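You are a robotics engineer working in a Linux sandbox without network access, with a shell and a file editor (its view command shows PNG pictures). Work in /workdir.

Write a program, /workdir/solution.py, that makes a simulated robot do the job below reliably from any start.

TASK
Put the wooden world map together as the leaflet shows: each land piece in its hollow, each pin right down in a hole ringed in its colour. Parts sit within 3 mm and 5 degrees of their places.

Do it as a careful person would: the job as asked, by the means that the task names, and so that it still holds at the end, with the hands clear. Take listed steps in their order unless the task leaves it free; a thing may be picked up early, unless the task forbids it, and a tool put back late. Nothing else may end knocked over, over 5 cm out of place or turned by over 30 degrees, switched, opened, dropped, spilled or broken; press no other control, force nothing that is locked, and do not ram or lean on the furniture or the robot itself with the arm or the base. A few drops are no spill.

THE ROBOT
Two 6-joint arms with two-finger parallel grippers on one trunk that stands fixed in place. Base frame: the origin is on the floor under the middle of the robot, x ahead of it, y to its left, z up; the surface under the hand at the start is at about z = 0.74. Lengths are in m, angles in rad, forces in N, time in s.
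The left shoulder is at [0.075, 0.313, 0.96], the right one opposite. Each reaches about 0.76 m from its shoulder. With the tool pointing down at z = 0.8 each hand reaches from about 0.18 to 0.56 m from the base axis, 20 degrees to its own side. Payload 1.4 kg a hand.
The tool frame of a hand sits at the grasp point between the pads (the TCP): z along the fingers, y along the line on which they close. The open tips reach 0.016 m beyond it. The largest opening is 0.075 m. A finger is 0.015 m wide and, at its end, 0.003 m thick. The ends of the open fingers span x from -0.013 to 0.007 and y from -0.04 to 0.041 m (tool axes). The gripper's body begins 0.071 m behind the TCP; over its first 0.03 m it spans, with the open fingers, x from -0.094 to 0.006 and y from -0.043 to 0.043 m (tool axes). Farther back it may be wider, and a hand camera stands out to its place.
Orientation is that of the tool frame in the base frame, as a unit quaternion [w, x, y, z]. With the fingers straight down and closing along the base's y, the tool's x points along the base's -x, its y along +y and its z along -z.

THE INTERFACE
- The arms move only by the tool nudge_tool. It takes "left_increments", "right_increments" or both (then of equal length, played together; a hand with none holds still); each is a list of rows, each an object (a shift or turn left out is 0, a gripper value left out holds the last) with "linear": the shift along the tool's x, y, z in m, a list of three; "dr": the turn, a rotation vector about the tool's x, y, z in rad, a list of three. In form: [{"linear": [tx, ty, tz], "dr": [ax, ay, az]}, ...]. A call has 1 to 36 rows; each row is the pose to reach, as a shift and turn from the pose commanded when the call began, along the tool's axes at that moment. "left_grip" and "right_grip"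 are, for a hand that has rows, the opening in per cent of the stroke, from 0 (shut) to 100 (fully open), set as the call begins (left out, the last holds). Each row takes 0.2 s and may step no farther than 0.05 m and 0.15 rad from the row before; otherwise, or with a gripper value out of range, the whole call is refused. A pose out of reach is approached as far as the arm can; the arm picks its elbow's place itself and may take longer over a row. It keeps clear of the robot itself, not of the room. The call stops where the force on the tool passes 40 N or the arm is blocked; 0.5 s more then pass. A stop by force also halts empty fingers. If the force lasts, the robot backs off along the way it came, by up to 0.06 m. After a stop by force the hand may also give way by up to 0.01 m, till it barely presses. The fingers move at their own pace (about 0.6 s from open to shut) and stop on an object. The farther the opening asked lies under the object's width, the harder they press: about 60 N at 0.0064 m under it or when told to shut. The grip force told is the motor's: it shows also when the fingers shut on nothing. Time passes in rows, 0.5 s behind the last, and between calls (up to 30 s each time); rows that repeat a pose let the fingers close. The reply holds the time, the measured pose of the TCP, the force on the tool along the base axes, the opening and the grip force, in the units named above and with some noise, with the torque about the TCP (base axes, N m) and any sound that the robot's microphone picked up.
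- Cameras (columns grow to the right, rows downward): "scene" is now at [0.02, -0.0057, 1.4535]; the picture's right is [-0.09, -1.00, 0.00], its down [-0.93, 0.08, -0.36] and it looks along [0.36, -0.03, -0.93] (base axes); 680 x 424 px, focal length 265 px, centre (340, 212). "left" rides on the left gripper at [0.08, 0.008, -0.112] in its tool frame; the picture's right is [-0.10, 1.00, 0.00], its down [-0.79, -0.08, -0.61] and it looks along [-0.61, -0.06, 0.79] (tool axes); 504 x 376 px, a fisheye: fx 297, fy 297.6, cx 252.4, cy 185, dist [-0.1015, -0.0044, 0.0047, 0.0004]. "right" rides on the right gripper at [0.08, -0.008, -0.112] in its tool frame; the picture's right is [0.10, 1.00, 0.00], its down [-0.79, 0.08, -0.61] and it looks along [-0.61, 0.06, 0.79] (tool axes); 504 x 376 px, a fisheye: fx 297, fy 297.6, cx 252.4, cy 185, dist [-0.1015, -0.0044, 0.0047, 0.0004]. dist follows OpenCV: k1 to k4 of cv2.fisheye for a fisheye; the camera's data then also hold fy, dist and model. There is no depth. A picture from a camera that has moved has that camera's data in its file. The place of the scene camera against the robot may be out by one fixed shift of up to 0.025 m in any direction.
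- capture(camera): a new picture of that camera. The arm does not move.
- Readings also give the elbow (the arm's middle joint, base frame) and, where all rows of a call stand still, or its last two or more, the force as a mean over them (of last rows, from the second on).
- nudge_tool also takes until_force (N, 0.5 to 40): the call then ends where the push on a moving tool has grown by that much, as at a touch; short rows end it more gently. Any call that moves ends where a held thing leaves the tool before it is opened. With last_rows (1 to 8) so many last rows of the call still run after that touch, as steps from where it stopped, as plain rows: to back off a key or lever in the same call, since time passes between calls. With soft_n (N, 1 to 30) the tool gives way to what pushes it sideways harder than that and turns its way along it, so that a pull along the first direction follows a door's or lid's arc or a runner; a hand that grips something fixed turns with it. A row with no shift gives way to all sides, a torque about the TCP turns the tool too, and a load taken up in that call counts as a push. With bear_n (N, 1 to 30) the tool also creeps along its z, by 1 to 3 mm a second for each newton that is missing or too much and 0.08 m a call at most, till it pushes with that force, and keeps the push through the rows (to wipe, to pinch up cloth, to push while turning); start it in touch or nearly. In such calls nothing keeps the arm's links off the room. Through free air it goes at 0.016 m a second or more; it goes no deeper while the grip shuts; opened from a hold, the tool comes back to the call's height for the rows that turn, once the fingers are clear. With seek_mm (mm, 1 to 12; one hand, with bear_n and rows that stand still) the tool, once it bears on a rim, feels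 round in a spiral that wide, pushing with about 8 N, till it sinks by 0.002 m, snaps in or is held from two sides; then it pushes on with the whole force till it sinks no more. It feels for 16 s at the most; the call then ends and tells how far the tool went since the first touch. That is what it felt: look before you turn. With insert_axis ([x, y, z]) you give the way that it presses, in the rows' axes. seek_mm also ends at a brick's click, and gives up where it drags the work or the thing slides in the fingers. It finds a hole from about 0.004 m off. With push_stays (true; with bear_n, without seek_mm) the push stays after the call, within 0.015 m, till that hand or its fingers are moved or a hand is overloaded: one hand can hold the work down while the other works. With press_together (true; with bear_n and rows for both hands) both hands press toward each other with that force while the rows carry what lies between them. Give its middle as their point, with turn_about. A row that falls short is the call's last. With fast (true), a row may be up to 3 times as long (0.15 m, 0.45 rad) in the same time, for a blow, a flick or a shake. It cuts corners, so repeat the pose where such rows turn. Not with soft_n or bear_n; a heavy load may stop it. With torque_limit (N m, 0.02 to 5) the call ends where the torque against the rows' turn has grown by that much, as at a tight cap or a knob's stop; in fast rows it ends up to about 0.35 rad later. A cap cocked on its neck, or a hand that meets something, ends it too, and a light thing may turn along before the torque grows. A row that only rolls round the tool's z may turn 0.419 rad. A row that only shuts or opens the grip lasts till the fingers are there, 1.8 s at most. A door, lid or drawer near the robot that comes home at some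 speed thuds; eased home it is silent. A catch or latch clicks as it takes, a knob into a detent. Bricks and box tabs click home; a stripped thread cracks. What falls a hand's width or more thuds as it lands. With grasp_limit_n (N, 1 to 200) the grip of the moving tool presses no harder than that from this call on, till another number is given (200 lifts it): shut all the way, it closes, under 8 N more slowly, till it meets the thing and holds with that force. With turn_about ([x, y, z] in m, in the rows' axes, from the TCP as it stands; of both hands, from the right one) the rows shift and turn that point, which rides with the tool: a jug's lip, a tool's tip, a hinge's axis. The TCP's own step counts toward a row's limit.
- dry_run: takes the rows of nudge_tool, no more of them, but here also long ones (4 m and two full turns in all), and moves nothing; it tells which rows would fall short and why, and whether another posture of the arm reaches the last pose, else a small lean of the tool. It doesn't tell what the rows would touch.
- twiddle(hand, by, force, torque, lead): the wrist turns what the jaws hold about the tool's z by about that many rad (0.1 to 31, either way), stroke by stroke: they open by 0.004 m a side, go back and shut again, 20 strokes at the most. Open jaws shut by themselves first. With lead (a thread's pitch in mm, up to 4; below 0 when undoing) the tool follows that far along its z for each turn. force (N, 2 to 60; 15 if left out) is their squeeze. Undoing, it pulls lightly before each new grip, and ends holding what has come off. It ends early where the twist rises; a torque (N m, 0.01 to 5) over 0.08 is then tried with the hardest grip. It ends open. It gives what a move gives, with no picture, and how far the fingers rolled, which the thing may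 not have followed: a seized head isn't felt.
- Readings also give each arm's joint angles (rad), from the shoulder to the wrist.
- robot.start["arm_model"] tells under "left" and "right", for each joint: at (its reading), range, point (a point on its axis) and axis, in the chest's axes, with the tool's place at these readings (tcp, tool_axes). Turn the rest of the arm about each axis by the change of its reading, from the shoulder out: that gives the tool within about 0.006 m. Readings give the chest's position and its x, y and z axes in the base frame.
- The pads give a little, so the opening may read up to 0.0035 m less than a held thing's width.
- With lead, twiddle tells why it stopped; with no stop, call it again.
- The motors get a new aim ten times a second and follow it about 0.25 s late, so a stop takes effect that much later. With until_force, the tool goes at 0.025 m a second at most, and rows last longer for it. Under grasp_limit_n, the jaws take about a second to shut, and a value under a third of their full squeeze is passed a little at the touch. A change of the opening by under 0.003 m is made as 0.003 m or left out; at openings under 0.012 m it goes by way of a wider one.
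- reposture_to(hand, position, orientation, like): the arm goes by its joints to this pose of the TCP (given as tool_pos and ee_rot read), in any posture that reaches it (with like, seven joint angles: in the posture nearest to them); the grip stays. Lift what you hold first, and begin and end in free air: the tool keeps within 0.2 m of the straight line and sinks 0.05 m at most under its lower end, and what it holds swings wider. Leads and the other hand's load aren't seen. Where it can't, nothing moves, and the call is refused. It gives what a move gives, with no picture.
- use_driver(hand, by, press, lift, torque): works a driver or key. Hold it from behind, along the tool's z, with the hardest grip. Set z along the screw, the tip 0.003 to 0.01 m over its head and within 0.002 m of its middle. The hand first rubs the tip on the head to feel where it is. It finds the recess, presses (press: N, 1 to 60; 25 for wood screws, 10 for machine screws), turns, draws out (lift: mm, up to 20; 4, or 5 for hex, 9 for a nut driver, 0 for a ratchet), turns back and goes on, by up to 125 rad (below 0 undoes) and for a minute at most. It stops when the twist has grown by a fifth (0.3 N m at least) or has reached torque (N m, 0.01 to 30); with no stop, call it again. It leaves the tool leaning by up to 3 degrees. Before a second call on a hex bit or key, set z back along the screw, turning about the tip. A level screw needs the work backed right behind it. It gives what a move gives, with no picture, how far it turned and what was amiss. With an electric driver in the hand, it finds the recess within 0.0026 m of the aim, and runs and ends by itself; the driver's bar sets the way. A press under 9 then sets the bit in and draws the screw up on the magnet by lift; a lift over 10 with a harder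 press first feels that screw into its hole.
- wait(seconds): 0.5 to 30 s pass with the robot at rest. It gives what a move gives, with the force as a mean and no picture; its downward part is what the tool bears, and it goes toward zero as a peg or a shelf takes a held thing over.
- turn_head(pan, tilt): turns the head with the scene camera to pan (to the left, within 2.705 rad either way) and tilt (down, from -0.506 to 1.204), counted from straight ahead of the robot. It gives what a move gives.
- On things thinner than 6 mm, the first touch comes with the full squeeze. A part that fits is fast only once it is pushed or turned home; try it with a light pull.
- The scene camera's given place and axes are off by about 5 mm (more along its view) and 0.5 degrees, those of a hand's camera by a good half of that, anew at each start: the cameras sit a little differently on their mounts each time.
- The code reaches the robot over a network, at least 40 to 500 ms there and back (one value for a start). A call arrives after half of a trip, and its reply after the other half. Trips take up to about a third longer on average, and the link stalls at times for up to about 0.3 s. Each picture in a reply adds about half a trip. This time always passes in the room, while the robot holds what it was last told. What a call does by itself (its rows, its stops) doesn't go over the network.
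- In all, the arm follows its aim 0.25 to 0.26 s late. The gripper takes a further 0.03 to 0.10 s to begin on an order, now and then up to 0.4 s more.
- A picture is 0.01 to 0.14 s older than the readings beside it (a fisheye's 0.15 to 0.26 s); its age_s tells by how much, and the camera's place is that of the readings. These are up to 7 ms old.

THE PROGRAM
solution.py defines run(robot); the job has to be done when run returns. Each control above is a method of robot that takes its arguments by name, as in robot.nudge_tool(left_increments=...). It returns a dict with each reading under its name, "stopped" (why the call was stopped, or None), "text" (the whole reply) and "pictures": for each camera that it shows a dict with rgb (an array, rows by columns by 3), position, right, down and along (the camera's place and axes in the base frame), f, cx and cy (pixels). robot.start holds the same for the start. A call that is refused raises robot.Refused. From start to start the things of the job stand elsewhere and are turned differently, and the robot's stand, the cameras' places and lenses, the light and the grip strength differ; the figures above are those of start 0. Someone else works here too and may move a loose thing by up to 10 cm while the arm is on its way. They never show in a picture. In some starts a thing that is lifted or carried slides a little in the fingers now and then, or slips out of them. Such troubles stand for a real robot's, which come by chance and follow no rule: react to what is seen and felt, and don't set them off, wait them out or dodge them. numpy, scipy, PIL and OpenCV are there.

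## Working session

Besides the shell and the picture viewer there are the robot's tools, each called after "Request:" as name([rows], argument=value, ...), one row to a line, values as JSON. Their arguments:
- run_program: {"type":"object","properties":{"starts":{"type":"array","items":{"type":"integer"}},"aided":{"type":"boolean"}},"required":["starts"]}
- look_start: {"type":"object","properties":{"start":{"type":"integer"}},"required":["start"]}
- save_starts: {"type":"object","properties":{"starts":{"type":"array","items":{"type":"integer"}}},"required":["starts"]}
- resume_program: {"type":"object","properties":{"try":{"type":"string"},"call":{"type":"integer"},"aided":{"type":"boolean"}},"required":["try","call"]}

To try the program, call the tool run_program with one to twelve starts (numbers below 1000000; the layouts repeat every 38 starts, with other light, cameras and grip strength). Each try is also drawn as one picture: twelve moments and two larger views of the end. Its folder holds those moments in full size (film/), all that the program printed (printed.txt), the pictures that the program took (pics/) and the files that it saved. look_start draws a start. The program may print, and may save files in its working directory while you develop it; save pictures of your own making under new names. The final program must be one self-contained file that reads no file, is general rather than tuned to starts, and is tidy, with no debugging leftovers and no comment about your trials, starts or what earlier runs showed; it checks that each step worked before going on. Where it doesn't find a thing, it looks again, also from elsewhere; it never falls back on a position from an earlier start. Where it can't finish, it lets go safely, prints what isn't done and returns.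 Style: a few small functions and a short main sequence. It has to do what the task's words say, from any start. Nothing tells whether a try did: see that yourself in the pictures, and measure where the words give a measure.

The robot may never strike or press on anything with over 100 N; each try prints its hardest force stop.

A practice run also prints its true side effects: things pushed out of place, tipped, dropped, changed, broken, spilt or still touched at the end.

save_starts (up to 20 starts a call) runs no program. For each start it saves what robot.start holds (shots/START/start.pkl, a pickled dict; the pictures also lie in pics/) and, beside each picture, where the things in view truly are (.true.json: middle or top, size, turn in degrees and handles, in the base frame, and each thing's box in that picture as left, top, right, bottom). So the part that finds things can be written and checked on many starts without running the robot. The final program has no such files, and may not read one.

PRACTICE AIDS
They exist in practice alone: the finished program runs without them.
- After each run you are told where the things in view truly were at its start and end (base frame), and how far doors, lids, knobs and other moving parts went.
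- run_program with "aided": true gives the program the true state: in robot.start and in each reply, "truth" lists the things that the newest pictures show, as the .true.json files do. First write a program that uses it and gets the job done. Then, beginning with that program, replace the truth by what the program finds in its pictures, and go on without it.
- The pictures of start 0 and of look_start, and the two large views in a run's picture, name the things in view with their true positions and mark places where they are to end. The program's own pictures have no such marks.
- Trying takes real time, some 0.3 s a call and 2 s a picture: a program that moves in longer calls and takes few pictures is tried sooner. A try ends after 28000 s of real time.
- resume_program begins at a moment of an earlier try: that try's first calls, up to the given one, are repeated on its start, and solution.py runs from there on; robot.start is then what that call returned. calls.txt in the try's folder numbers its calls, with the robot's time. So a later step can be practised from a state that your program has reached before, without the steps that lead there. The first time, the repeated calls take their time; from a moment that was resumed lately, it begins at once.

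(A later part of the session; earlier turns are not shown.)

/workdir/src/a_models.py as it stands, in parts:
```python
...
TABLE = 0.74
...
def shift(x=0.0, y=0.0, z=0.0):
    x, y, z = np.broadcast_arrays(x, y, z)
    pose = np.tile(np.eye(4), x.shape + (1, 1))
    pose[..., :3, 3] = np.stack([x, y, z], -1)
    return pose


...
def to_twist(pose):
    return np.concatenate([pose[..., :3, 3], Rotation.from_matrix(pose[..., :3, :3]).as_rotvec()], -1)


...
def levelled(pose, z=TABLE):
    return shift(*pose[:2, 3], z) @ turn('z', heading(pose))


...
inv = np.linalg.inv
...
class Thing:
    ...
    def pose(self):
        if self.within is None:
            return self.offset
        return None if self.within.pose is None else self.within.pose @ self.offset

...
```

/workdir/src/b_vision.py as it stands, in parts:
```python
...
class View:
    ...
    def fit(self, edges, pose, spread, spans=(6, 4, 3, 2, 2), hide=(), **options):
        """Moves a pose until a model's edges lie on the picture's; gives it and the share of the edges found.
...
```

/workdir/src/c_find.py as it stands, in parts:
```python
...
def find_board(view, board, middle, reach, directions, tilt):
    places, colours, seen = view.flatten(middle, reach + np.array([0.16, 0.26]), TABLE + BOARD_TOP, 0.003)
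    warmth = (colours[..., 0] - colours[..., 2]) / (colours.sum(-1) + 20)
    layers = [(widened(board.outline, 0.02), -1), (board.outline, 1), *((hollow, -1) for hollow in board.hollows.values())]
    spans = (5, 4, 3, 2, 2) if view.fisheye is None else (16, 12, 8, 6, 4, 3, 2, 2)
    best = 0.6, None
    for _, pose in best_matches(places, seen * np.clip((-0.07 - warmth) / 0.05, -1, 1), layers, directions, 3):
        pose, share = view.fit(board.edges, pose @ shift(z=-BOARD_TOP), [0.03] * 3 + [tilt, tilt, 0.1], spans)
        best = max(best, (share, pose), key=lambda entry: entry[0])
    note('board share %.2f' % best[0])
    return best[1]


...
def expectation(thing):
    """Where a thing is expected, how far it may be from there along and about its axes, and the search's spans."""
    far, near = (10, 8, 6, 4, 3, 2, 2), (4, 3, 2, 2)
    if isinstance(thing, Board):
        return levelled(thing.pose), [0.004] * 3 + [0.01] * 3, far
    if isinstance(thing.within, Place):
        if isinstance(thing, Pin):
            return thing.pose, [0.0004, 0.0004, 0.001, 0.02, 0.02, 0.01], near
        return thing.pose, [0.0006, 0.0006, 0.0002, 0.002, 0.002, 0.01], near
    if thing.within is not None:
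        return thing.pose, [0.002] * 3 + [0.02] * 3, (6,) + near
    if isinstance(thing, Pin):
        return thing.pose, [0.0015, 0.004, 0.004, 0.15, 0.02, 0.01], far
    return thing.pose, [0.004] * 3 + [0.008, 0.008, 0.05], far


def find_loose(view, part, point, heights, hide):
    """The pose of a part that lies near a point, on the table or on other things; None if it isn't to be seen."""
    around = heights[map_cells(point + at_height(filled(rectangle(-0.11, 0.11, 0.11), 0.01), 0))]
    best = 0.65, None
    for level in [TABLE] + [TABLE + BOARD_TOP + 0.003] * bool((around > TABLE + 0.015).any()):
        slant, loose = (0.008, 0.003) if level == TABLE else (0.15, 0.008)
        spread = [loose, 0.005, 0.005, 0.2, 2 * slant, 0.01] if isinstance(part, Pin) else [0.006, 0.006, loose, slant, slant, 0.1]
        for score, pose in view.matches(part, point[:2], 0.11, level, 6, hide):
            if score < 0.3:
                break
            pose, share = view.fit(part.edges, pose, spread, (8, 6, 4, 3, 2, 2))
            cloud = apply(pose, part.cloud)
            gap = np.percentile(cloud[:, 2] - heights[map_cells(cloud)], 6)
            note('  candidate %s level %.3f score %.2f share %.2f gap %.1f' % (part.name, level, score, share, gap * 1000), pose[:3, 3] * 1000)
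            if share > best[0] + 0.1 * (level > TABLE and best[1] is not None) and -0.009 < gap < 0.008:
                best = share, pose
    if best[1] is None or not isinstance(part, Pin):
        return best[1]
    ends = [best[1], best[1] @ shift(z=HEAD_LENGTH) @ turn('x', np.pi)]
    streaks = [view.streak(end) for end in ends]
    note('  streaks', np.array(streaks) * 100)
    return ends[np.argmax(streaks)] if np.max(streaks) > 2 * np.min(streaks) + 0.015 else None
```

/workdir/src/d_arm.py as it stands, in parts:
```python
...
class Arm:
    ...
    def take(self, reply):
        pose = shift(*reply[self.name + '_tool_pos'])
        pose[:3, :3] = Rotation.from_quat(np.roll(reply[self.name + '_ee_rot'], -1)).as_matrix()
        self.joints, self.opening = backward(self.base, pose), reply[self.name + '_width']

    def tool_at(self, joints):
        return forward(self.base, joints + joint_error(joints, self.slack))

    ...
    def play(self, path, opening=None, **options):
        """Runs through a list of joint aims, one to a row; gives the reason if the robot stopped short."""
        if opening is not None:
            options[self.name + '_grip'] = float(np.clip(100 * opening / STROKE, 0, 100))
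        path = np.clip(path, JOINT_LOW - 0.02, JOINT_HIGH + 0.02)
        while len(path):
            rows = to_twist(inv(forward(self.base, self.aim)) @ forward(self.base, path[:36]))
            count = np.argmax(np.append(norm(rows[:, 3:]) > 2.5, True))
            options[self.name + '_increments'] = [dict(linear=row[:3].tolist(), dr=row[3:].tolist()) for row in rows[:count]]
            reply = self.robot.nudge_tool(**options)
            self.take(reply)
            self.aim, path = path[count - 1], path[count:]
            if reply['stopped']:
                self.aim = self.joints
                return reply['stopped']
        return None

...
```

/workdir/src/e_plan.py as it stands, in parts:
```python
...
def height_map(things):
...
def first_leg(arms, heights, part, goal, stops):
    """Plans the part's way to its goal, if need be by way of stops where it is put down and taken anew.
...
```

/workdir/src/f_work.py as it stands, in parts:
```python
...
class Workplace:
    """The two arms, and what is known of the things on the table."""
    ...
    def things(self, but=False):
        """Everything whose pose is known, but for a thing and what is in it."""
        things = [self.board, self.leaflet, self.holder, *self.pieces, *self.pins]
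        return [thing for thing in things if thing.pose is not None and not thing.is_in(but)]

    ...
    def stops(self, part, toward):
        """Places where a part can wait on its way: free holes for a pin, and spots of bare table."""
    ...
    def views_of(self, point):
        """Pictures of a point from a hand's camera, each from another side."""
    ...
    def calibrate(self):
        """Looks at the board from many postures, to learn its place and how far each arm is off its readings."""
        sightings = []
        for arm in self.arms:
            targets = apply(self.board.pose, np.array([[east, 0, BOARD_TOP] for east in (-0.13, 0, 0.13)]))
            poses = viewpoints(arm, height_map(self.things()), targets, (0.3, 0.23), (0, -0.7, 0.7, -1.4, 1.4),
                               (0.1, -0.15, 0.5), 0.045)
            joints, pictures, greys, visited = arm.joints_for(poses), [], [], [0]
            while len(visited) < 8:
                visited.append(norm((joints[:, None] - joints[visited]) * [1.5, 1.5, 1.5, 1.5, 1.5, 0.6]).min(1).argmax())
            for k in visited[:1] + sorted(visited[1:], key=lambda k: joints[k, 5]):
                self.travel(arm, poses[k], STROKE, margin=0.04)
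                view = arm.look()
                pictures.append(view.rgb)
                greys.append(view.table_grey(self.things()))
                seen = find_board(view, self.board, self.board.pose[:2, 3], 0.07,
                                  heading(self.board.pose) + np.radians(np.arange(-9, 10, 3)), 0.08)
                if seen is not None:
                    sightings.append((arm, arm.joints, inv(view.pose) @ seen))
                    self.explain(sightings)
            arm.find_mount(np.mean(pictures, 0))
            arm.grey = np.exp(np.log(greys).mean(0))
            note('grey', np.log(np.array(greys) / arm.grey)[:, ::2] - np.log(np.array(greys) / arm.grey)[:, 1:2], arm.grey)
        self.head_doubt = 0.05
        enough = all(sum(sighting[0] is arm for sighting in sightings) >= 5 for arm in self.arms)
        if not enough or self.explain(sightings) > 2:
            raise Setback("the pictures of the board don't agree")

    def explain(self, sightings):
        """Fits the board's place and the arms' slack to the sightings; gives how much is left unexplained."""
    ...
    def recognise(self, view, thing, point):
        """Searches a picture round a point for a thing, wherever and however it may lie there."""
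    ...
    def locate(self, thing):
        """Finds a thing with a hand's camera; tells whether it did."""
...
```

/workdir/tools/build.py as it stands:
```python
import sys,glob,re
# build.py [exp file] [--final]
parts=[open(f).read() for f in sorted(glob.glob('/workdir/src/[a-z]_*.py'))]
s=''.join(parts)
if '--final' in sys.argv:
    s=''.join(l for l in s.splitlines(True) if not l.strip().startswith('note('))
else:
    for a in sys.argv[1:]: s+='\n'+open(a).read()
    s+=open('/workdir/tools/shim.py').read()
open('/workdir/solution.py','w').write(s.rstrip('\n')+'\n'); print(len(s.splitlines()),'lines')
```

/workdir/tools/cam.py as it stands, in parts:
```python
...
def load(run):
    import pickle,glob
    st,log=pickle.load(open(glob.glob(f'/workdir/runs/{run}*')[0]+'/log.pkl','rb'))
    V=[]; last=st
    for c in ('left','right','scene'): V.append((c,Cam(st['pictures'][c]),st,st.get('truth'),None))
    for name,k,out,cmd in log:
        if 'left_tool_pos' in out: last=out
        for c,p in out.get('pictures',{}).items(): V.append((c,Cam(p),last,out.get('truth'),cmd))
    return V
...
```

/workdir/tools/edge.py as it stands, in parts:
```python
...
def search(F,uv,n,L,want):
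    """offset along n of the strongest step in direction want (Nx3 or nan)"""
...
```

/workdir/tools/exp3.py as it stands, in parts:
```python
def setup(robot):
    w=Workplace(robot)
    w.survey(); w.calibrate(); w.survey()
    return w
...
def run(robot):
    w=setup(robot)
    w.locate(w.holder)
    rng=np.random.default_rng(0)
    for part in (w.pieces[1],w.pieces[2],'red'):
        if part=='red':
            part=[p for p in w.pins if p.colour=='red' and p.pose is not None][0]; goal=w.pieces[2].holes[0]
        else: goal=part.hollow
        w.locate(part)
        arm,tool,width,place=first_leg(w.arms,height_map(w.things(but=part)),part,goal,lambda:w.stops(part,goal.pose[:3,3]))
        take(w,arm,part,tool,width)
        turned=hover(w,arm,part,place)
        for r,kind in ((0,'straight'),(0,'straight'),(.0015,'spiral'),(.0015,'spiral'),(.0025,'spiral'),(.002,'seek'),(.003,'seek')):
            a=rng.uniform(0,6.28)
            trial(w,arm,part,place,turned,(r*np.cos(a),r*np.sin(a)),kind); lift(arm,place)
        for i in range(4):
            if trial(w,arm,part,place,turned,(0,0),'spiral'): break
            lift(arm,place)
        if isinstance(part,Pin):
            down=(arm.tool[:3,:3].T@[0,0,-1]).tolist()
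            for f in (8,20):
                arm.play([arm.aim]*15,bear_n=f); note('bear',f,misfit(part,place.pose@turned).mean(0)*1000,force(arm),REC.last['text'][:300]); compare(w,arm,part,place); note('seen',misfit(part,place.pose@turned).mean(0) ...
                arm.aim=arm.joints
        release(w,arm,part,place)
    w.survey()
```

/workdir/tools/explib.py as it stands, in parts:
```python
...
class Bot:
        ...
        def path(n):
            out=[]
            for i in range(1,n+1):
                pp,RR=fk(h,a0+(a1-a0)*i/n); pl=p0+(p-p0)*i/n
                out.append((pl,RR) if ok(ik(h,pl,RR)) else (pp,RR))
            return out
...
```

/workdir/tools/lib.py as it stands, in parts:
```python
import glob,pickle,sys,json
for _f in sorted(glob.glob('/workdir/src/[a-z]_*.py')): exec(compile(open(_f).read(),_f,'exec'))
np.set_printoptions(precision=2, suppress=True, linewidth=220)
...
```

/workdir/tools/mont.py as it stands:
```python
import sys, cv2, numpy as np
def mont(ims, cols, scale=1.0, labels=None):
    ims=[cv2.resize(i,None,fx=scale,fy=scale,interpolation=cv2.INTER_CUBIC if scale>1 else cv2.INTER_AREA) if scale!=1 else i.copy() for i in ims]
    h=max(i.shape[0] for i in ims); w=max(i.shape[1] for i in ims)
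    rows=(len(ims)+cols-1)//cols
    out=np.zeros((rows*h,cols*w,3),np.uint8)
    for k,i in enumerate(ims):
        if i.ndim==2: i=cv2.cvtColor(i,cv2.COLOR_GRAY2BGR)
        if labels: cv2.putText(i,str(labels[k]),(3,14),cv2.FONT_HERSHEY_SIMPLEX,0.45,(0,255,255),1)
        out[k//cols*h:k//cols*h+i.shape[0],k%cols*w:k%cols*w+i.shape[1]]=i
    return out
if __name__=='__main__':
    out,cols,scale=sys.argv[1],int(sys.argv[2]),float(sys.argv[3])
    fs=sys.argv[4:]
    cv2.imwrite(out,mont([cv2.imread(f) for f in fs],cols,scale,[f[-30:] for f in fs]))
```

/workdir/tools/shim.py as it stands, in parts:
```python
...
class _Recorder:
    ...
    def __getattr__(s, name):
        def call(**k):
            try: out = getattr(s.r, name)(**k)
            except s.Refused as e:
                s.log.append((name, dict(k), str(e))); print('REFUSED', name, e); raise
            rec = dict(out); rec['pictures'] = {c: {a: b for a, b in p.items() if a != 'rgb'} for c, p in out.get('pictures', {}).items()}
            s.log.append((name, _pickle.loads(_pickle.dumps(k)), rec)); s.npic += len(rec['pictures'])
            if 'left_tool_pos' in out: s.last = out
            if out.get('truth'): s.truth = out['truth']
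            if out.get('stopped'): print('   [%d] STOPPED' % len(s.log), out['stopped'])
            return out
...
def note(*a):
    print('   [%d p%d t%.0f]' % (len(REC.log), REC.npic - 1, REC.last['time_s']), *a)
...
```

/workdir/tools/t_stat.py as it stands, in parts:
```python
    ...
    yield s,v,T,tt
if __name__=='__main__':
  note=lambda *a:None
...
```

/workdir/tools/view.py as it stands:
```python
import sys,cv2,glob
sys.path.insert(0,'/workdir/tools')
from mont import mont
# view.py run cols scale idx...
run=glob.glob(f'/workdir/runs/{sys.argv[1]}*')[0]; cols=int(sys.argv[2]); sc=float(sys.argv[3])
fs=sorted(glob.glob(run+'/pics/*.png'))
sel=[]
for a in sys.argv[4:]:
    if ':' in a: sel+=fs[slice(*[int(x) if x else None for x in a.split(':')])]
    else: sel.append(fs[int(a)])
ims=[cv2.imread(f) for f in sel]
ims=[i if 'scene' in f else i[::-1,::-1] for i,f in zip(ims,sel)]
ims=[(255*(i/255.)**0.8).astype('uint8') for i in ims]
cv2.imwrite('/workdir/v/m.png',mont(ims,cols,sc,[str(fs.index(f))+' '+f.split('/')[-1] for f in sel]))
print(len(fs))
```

```bash
cd /workdir && head -c 3500 runs/012_start1/printed.txt | grep -v "board share" | cut -c1-260; cat > tools/replay.py <<'EOF'
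"""replay.py RUN [exp]: runs the current src (+exp) against a recorded try; aims need not match, the calls' kinds must."""
import sys,glob,pickle,cv2,os
class End(BaseException): pass
class Robot:
    class Refused(Exception): pass
    def __init__(s,run):
        s.dir=glob.glob(f'/workdir/runs/{run}*')[0]
        s.start,s.log=pickle.load(open(s.dir+'/log.pkl','rb')); s.i=0
        s.pics=sorted(glob.glob(s.dir+'/pics/*.png'),key=lambda f:int(os.path.basename(f).split('_')[0]))[3:]; s.k=0
    def reply(s):
        name,k,out=s.log[s.i]; s.i+=1
        if isinstance(out,str): raise s.Refused(out)
        out=dict(out); out['pictures']={c:dict(p) for c,p in out['pictures'].items()}
        for c,p in out['pictures'].items(): p['rgb']=cv2.imread(s.pics[s.k])[...,::-1].copy(); s.k+=1
        return out
    def __getattr__(s,name):
        def call(**k):
            if s.i>=len(s.log): raise End('end of log')
            if s.log[s.i][0]!=name:
                if name=='capture':
                    while s.log[s.i][0]!=name: s.last=s.reply()
                    print('   (skipped to call %d)'%s.i)
                elif name=='nudge_tool': return s.last
                else: raise End('diverged at %d: %s vs %s'%(s.i,name,s.log[s.i][0]))
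            out=s.reply()
            if name!='capture': s.last=out
            return out
        return call
def load(exp=None,src=None):
    g={'REPLAY':True}
    for f in ([src] if src else sorted(glob.glob('/workdir/src/[a-z]_*.py'))+([exp] if exp else [])+['/workdir/tools/shim.py']): exec(compile(open(f).read(),f,'exec'),g)
    return g
if __name__=='__main__':
    g=load(sys.argv[2] if len(sys.argv)>2 else None)
    try: g['run'](Robot(sys.argv[1]))
    except End as e: print(e)
EOF
cat > tools/t_cal.py <<'EOF'
from replay import *
import numpy as np
g=load('/workdir/tools/exp3.py'); globals().update({k:v for k,v in g.items() if k not in ('load',)})
R=Robot(sys.argv[1]); g['REC']=g['_Recorder'](R); g['note']=lambda *a:None
S=[]
ex=Workplace.explain
def keep(self,s): S[:]=s; return ex(self,s)
Workplace.explain=keep
w=setup(g['REC'])
for a in w.arms: print(np.degrees(a.slack))
for arm,j,seen in S: print(arm.name,j,to_twist(inv(w.board.pose)@arm.tool_at(j)@arm.mount@seen)*1000)
for t in (w.holder,w.pieces[1]):
    v=next(w.views_of(t.pose[:3,3])); w.recognise(v,t,t.pose[:3,3])
    p,s=v.fit(t.edges,t.pose,[.02]*3+[.1]*3); print(t.name,w.arms[0].joints,s,to_twist(inv(levelled(p))@p)*1000,p[:3,3])
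EOF
cd tools; python t_cal.py 012
```

```text
   [4 p3 t13] survey [('board', [0.406, -0.113]), ('leafl', [0.656, -0.103]), ('pin h', [0.613, 0.193]), ('Green', [0.489, 0.169]), ('South', [0.517, 0.355]), ('North', [0.394, 0.226]), ('Austr', [0.555, -0.438]), ('Europ', [0.51, -0.598]), ('Afric', [0.438, -
   [21 p11 t54] mount left 1.0 [-0.75  1.66  3.43 -1.19  0.46  1.83]
   [21 p11 t54] grey [[ 0.    0.  ]
 [ 0.    0.  ]
 [ 0.   -0.  ]
 [ 0.   -0.  ]
 [-0.01 -0.  ]
 [-0.   -0.  ]
 [-0.   -0.  ]
 [-0.    0.01]] [93.56 88.19 81.27]
   [38 p18 t97] explain 1.5353280561408043
   [40 p19 t101] explain 1.5489405066433701
   [40 p19 t101] mount right 1.0 [ 4.26 -1.33 -3.36  2.04  1.17  0.35]
   [40 p19 t101] grey [[ 0.01 -0.01]
 [-0.   -0.  ]
 [ 0.   -0.  ]
 [-0.   -0.  ]
 [-0.    0.  ]
 [-0.01  0.01]
 [ 0.01 -0.  ]
 [-0.01  0.01]] [93.52 93.48 91.25]
   [40 p19 t101] explain 1.1459938998333816
   [44 p20 t111] survey [('board', [0.38, -0.111]), ('leafl', [0.632, -0.097]), ('pin h', [0.586, 0.196]), ('Green', [0.461, 0.171]), ('South', [0.487, 0.358]), ('North', [0.368, 0.23]), ('Austr', [0.533, -0.434]), ('Europ', [0.489, -0.595]), ('Afric', [0.418,
   [46 p21 t125]   candidate pin holder level 0.740 score 0.79 share 0.95 gap -7.2 [593.76 206.5  733.52]
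   [46 p21 t125]   candidate pin holder level 0.740 score 0.78 share 0.95 gap -7.1 [593.73 206.53 733.55]
   [46 p21 t125]   candidate pin holder level 0.740 score 0.36 share 0.11 gap 2.5 [589.5  211.86 742.65]
   [46 p21 t125]   candidate pin holder level 0.740 score 0.33 share 0.09 gap -4.2 [592.14 205.41 735.88]
   [46 p21 t125]   candidate pin holder level 0.740 score 0.32 share 0.09 gap 2.4 [589.51 207.59 742.55]
   [46 p21 t125]   candidate pin holder level 0.740 score 0.32 share 0.10 gap -10.3 [593.18 194.31 730.02]
   [46 p21 t125]   candidate pin holder level 0.762 score 0.73 share 0.95 gap -8.1 [594.25 206.07 733.18]
   [46 p21 t125]   candidate pin holder level 0.762 score 0.71 share 0.96 gap -8.1 [594.23 206.06 733.21]
   [46 p21 t125]   candidate pin holder level 0.762 score 0.36 share 0.12 gap 10.2 [569.97 202.83 762.72]
   [46 p21 t125]   candidate pin holder level 0.762 score 0.31 share 0.16 gap 9.5 [587.75 218.68 757.07]
   [46 p21 t125]   candidate pin holder level 0.762 score 0.31 share 0.07 gap 16.2 [573.95 205.53 757.65]
   [46 p21 t125] pins ['yellow', 'yellow', 'red', 'red', 'green', 'green', 'blue', 'blue']
   [48 p22 t128]   candidate South America level 0.740 score 0.82 share 1.00 gap -4.4 [490.73 369.48 735.67]
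   [48 p22 t128]   candidate South America level 0.740 score 0.54 share 0.30 gap -8.1 [507.27 389.97 732.07]
   [48 p22 t128]   candidate South America level 0.740 score 0.53 share 0.19 gap -2.7 [512.07 370.57 737.37]
   [48 p22 t128]   candidate South America level 0.740 score 0.46 share 0.28 gap -4.7 [493.65 366.71 735.39]
   [48 p22 t128]   candidate Sout
[-0.63  0.37 -1.38  1.61  4.3  -1.73  0.42  0.64  0.35 -0.72]
[ 1.23 -1.17  0.74 -0.82 -1.3   0.67  0.8  -0.28  0.7  -0.62]
left [-0.68  0.82  1.13  1.09 -0.    0.01] [-2.19 -0.81 -2.27 -1.88  1.65 -2.54]
left [-0.35  0.78  1.11  1.31 -0.56 -1.73] [-3.08  0.05 -2.93 -3.6   1.35 -1.98]
left [-0.41  0.28  1.89  0.64 -0.48 -0.87] [-1.01 -0.9  -1.26 -4.32 -0.27 -5.74]
left [-0.85  1.1   0.51  1.16 -0.44 -0.78] [ 4.73 -1.01  0.83 -1.83 -7.53 -8.08]
left [-0.89  0.64  1.57  0.4  -0.07  0.04] [ 1.61 -2.31  0.33 -5.39 -6.23  0.55]
left [-0.69  0.1   2.13  0.38 -0.06  0.05] [-2.14  1.    0.82 -3.98 -0.99  4.82]
left [-0.94  0.32  1.83  0.66  0.33  0.95] [ 0.47  1.29  2.01 -0.61 -5.51  3.17]
left [-0.99  0.83  1.01  1.35  0.42  1.78] [ 0.77 -0.39  0.62  1.49 -4.52 -6.77]
right [ 0.79  0.86  1.05  1.13 -0.   -0.02] [ 1.09 -1.25  0.11 -5.62  2.68 -1.95]
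right [ 0.9   0.52  1.52  1.24 -0.46 -1.8 ] [-0.52  0.39  0.9   0.27  7.13  4.92]
right [ 0.    0.32  1.67  1.2   0.16 -1.2 ] [-0.4  -0.52 -0.09 -1.51  1.92  1.7 ]
right [ 0.73  0.23  2.12  0.49 -0.36 -0.86] [-0.48  0.73  0.15  0.47  6.22  2.26]
right [ 0.22 -0.15  2.56  0.26  0.   -0.05] [ 2.28  1.73 -1.04 -0.66 -1.27 -3.1 ]
right [0.6  0.47 1.8  0.54 0.38 0.76] [-1.53 -1.26 -0.63 -7.41  6.42  4.9 ]
right [-0.23 -0.21  2.37  0.76  0.45  1.05] [ 3.8   1.39 -1.34 -3.38 -6.73 -1.57]
right [0.12 0.45 1.61 1.21 0.49 1.82] [ 0.15 -0.26 -0.79 -2.42  0.83  3.54]
pin holder [-0.19  0.97  0.69  1.29 -0.07  0.04] 0.9484848484848485 [  0.     0.    -7.02 -22.4  -28.12  -0.31] [0.59 0.21 0.73]
South America [ 0.13  0.9   1.13  1.09 -0.07  0.04] 0.9921259842519685 [ 0.    0.   -4.53  5.3  19.19 -0.05] [0.49 0.37 0.74]
```

```bash
cd /workdir && python - <<'EOF'
s=open('src/c_find.py').read()
s=s.replace('''            if share > best[0] + 0.1 * (level > TABLE and best[1] is not None) and -0.009 < gap < 0.008:
                best = share, pose
''','''            if share > best[0] + 0.1 * (level > TABLE and best[1] is not None) and abs(gap) < 0.011:
                best = share, shift(z=-gap) @ pose
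''')
s=s.replace("            note('  candidate","            if share > 0.5: note('  candidate")
s=s.replace("[0.0015, 0.004, 0.004, 0.15, 0.02, 0.01], far","[0.004] * 3 + [0.15, 0.02, 0.01], far")
s=s.replace("[0.004] * 3 + [0.008, 0.008, 0.05], far","[0.005] * 3 + [0.012, 0.012, 0.05], far")
s=s.replace("    note('board share %.2f' % best[0])","    if best[0] < 0.85: note('board share %.2f' % best[0])")
open('src/c_find.py','w').write(s)
s=open('src/f_work.py').read()
s=''.join(l for l in s.splitlines(True) if "note('grey'" not in l)
s=s.replace("self.explain(sightings) > 2:","self.explain(sightings) > 3:")
open('src/f_work.py','w').write(s)
s=open('tools/build.py').read()
s=s.replace("if not l.strip().startswith('note(')","if not re.search(r'(^\\s*|: )note\\(',l)")
open('tools/build.py','w').write(s)
s=open('tools/exp3.py').read()
s=s.replace('''        w.locate(part)
        arm,tool,width,place=first_leg(w.arms,height_map(w.things(but=part)),part,goal,lambda:w.stops(part,goal.pose[:3,3]))
        take(w,arm,part,tool,width)
''','''        for i in range(3):
            w.locate(part)
            arm,tool,width,place=first_leg(w.arms,height_map(w.things(but=part)),part,goal,lambda:w.stops(part,goal.pose[:3,3]))
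            try: take(w,arm,part,tool,width); break
            except Setback as e: note(e)
''')
open('tools/exp3.py','w').write(s)
EOF
python tools/build.py tools/exp3.py
```

```text
1281 lines
```

Request:
run_program(starts=[1], aided=true)

```text
start 1: the program ran to its end; ended at 499 s after 342 calls; force stops 0; side effects: gr north america is still touched; picture: runs/013_start1/film.png
truly, at the start (base frame, m): map board middle [0.382, -0.115, 0.749], turned -96.0 degrees; north america piece middle [0.375, 0.226, 0.756], turned -100.0 degrees; south america piece middle [0.498, 0.358, 0.747], turned -55.0 degrees; greenland piece middle [0.47, 0.168, 0.747], turned 129.0 degrees; africa piece middle [0.419, -0.442, 0.756], turned -77.0 degrees; europe piece middle [0.488, -0.606, 0.747], turned 161.0 degrees; asia piece middle [0.252, -0.447, 0.756], turned -88.0 degrees; australia piece middle [0.533, -0.443, 0.747], turned 180.0 degrees; blue map pin middle [0.556, 0.234, 0.761], turned -62.0 degrees; green map pin middle [0.573, 0.202, 0.761], turned -62.0 degrees; red map pin middle [0.59, 0.17, 0.761], turned -62.0 degrees; yellow map pin middle [0.607, 0.139, 0.761], turned -62.0 degrees; blue map pin middle [0.587, 0.251, 0.761], turned -62.0 degrees; green map pin middle [0.604, 0.219, 0.761], turned -62.0 degrees; red map pin middle [0.621, 0.187, 0.761], turned -62.0 degrees; yellow map pin middle [0.639, 0.156, 0.761], turned -62.0 degrees
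truly, at the end (base frame, m): map board middle [0.382, -0.115, 0.749], turned -96.0 degrees; north america piece middle [0.368, 0.231, 0.756], turned -106.0 degrees; south america piece middle [0.34, -0.034, 0.761], turned -96.0 degrees; greenland piece middle [0.47, 0.168, 0.747], turned 129.0 degrees; africa piece middle [0.419, -0.442, 0.756], turned -77.0 degrees; europe piece middle [0.488, -0.606, 0.747], turned 161.0 degrees; asia piece middle [0.252, -0.447, 0.756], turned -88.0 degrees; australia piece middle [0.533, -0.443, 0.747], turned 180.0 degrees; blue map pin middle [0.556, 0.234, 0.761], turned -62.0 degrees; green map pin middle [0.573, 0.202, 0.761], turned -62.0 degrees; red map pin middle [0.59, 0.17, 0.761], turned -62.0 degrees; yellow map pin middle [0.607, 0.139, 0.761], turned -62.0 degrees; blue map pin middle [0.587, 0.251, 0.761], turned -62.0 degrees; green map pin middle [0.604, 0.219, 0.761], turned -62.0 degrees; red map pin middle [0.621, 0.187, 0.761], turned -62.0 degrees; yellow map pin middle [0.639, 0.156, 0.761], turned -62.0 degrees
uth America 1.00 [ 0.32  0.54 -3.12 -7.12  4.24  0.47]
   [294 p69 t440] RESULT [ -0.8   -0.51   0.21 -23.74  13.44  -2.44]
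   [296 p70 t444]   candidate North America level 0.740 score 0.60 share 0.97 gap -2.5 [370.52 235.86 737.73]
   [296 p70 t444]   candidate North America level 0.762 score 0.54 share 0.98 gap -2.6 [370.52 235.87 737.73]
   [296 p70 t444] plan North America left to hollow [0.43 0.03] cost 0.25 hold 112 lean 0.01
   [298 p71 t448]   refresh North America 0.91 [-0.26 -0.21 -2.65 -2.77 -0.27  2.11]
   [304 p72 t453]   refresh North America 0.96 [ 2.38  0.35 -0.45  1.18 -0.61 -1.92]
   [309 p72 t458] at [ -6.66   9.23 -12.41 -40.01 -10.69  10.35]
   [310 p72 t460] width 14.0 0.0
   [310 p72 t460] the fingers missed the North America
   [312 p73 t464]   candidate North America level 0.740 score 0.65 share 0.98 gap -2.1 [363.31 241.1  738.29]
   [312 p73 t464]   candidate North America level 0.762 score 0.53 share 0.98 gap -2.1 [363.28 241.13 738.36]
   [312 p73 t464] plan North America left to hollow [0.43 0.03] cost 0.24 hold 112 lean 0.01
   [314 p74 t467]   refresh North America 0.93 [-0.38  0.44 -2.37 -0.16 -2.14  3.25]
   [320 p75 t473]   refresh North America 0.96 [ 2.26  0.75 -0.8   0.06 -2.74 -4.71]
   [325 p75 t478] at [ -5.63  11.61 -12.75 -50.49  -4.21  10.95]
   [326 p75 t480] width 14.0 0.0
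   [326 p75 t480] the fingers missed the North America
   [328 p76 t483]   candidate North America level 0.740 score 0.60 share 0.93 gap -2.2 [363.5  240.65 738.12]
   [328 p76 t483] plan North America left to hollow [0.43 0.03] cost 0.24 hold 112 lean 0.01
   [330 p77 t487]   refresh North America 0.92 [-0.51  0.18 -2.66 -1.91 -2.73  4.68]
   [336 p78 t492]   refresh North America 0.96 [ 1.39  0.89 -0.42  2.57  2.7  -2.3 ]
   [341 p78 t497] at [ -5.08  10.27 -12.49 -38.61  -3.55   8.03]
   [342 p78 t499] width 14.0 0.0
   [342 p78 t499] the fingers missed the North America
Traceback (most recent call last):
  File "solution.py", line 1279, in run
    try: _run(REC)
         ~~~~^^^^^
  File "solution.py", line 1238, in run
    turned=hover(w,arm,part,place)
  File "solution.py", line 1174, in hover
    turned = inv(place.pose) @ pose_for(work, arm, part, place)
                               ~~~~~~~~^^^^^^^^^^^^^^^^^^^^^^^^
  File "solution.py", line 1159, in pose_for
    raise Setback("the %s can't be put into the %s as it is held" % (part.name, place.name))
<run_path>.Setback: the North America can't be put into the hollow as it is held
```

```bash
cd /workdir && sed -n '/plan South/,$p' runs/013_start1/printed.txt | grep -v "refresh" | cut -c1-420 | head -75; python tools/view.py 013 3 1 70:73
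```

```text
   [48 p22 t128] plan South America left to hollow [ 0.34 -0.03] cost 0.46 hold 40 lean 0.01
   [56 p24 t137] at [ 0.23  0.32  0.81 -4.19  0.1   0.24]
   [57 p24 t138] width 54.9 53.5
   [66 p27 t150] lined up [0.33 0.62 7.78] 0.8862198203799367
   [72 p28 t155] lined up [-0.62  0.32  6.73] 0.700075209227743
   [72 p28 t155] lag [-0.64 -1.06 -4.83  5.27 -5.51  1.89] F [ 0.6 -0.3 -1.4]
   [73 p28 t156] touch [0.21 0.17 3.11] F [-0.4  0.9 -0.6]
   [75 p29 t158] TRIAL South America straight [-0. -0.] read [0.46 0.55 0.28] seen [0.27 0.4  1.43] zmax 1.5 F [0.2 0.9 3.7]
   [82 p30 t165] lined up [ 0.66 -0.2   7.85] 0.6938025776504886
   [82 p30 t165] lag [-1.13 -1.01 -2.74  2.1  -3.56 -2.04] F [ 1.2 -0.6 -0.8]
   [83 p30 t166] touch [0.58 0.52 3.51] F [-0.5 -0.1 -0.1]
   [85 p31 t168] TRIAL South America straight [-0.  0.] read [0.86 0.23 0.79] seen [ 0.16 -0.11  1.5 ] zmax 1.6 F [0.2 0.1 3.8]
   [91 p32 t174] lined up [ 0.12 -0.83  7.41] 0.8426792461093778
   [95 p33 t177] lined up [0.19 0.6  8.24] 0.7796771006741936
   [95 p33 t177] lag [-0.18  0.58 -0.44 -2.14  5.58 -3.48] F [ 1.2 -0.5  0.9]
   [96 p33 t179] touch [ 2.16 -0.33  3.85] F [-0.8  0.2  0.6]
   [97 p33 t186] spiral [ 0.81 -1.04  3.39] F [-2.4  3.  -0.4]
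   [99 p34 t188] TRIAL South America spiral [1.45 0.38] read [ 2.06 -0.09  2.89] seen [ 1.75 -0.38  3.82] zmax 4.0 F [ 1.  -1.3  5.9]
   [105 p35 t193] lined up [0.49 0.44 6.55] 0.9503786320364289
   [111 p36 t198] lined up [0.67 0.1  8.  ] 0.6881699455133841
   [111 p36 t198] lag [-1.46 -1.6  -4.54  6.95 -3.13  0.33] F [ 0.4 -1.2 -0.4]
   [112 p36 t200] touch [1.77 0.66 2.97] F [-0.5 -0.4  1.1]
   [113 p36 t208] spiral [-1.24 -0.68  1.32] F [-2.5  3.   0.1]
   [115 p37 t210] TRIAL South America spiral [1.49 0.16] read [0.51 0.63 0.69] seen [-0.49  0.04  1.46] zmax 1.6 F [ 1.1 -1.4  3.3]
   [121 p38 t215] lined up [0.67 0.72 6.88] 1.053776795992577
   [125 p39 t218] lined up [0.5  0.25 7.62] 0.6482731311258809
   [125 p39 t218] lag [ 0.44 -1.25 -1.46  6.18 -1.91  4.3 ] F [ 0.  -0.9  0.2]
   [126 p39 t220] touch [ 2.46 -1.64  5.23] F [-0.6  0.4 -0.5]
   [127 p39 t227] spiral [ 0.75 -3.74  3.74] F [-2.8  2.8  1.5]
   [129 p40 t229] TRIAL South America spiral [ 0.96 -2.31] read [ 2.31 -3.34  3.56] seen [ 1.33 -3.35  4.85] zmax 5.9 F [ 0.  -0.8  4.2]
   [136 p41 t236] lined up [-0.58  1.33  8.24] 1.5617822585546661
   [140 p42 t239] lined up [0.02 0.26 7.99] 0.46795557358881135
   [140 p42 t239] lag [-1.06 -1.3  -1.24  2.55 -4.6   1.02] F [0.  1.2 0.5]
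   [141 p42 t241] touch [ 2.41 -1.73  5.68] F [-0.8  0.6  0.8]
   [142 p42 t259] seek [ 3.5  -1.81  0.94] F [-1.7 -0.2  9.9] time_s: 258.8
left_tool_pos: [0.3538, -0.0427, 0.781]
left_ee_rot: [0.041, 0.134, 0.987, -0.076]
left_ft_force: [-1.7, -0.2, 9.9]
left_mean force: [-0.65, 0.62, 8.68]
left_moment: [0.15, -0.33, 0.03]
left_width: 0.0535
left_grasp_force: 58.4
left_joint angles: [0.787, 0.873, 0.0, 1.375, 0.737, 1.501, 0.522]
left_elbow: [0.217, 0.1419, 1.13]
right_tool_pos: [0.0333, -0.51, 0.9928]
right_ee_rot: [0.
   [144 p43 t261] TRIAL South America seek [ 1.7  -1.05] read [ 2.16 -1.5   0.89] seen [ 2.66 -1.98  3.87] zmax 4.2 F [-0.5  0.7 11.1]
   [151 p44 t267] lined up [ 1.63 -1.07  3.91] 1.995200205511
   [157 p45 t272] lined up [ 0.67 -0.49  4.06] 0.8778082744758432
   [163 p46 t277] lined up [-0.67  0.99  2.61] 1.286024379318218
   [169 p47 t282] lined up [-0.71  0.93  2.69] 1.2428692644698318
   [169 p47 t282] lag [ -4.06  -3.55 -14.54   4.94 -14.46  -3.25] F [0.4 0.2 4.1]
   [170 p47 t284] touch [-0.85 -0.16  1.63] F [0.5 0.2 9.4]
   [171 p47 t301] seek [1.46 1.74 2.18] F [-1.5 -2.2  8.4] time_s: 301.1
left_tool_pos: [0.3527, -0.0391, 0.7793]
left_ee_rot: [-0.011, 0.126, 0.99, -0.061]
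left_ft_force: [-1.5, -2.2, 8.4]
left_mean force: [0.86, -1.06, 9.24]
left_moment: [0.21, -0.08, 0.0]
left_width: 0.0535
left_grasp_force: 58.0
left_joint angles: [0.77, 0.962, 0.0, 1.227, 0.897, 1.459, 0.517]
left_elbow: [0.2301, 0.135, 1.1109]
right_tool_pos: [0.0333, -0.51, 0.9928]
right_ee_rot: [0
   [173 p48 t303] TRIAL South America seek [-2.36 -1.86] read [0.81 1.17 0.77] seen [-0.89  1.04  2.67] zmax 3.3 F [ 0.2 -1.9 12.2]
   [180 p49 t309] lined up [-0.88  1.04  2.81] 1.4805698203824953
   [186 p50 t314] lined up [-0.72  1.    2.75] 1.2769783048177876
   [192 p51 t320] lined up [-0.75  1.02  2.74] 1.308593467171
   [198 p52 t324] lined up [-0.86  1.08  2.8 ] 1.450444693851182
   [198 p52 t324] lag [ -0.83  -1.35 -11.2    7.26  -6.96 -11.02] F [-0.7 -1.7  4.8]
   [199 p52 t326] touch [-0.94  0.84  1.86] F [-1.7 -1.2  8.4]
   [200 p52 t334] spiral [-0.85  0.6   1.8 ] F [-1.5  0.   9.1]
   [202 p53 t336] TRIAL South America spiral [0 0] read [-0.61  0.9   1.47] seen [-0.79  1.11  2.67] zmax 2.9 F [-0.1 -1.7 12.8]
   [209 p54 t342] lined up [-0.6   1.06  2.78] 1.2543107843003263
79
```

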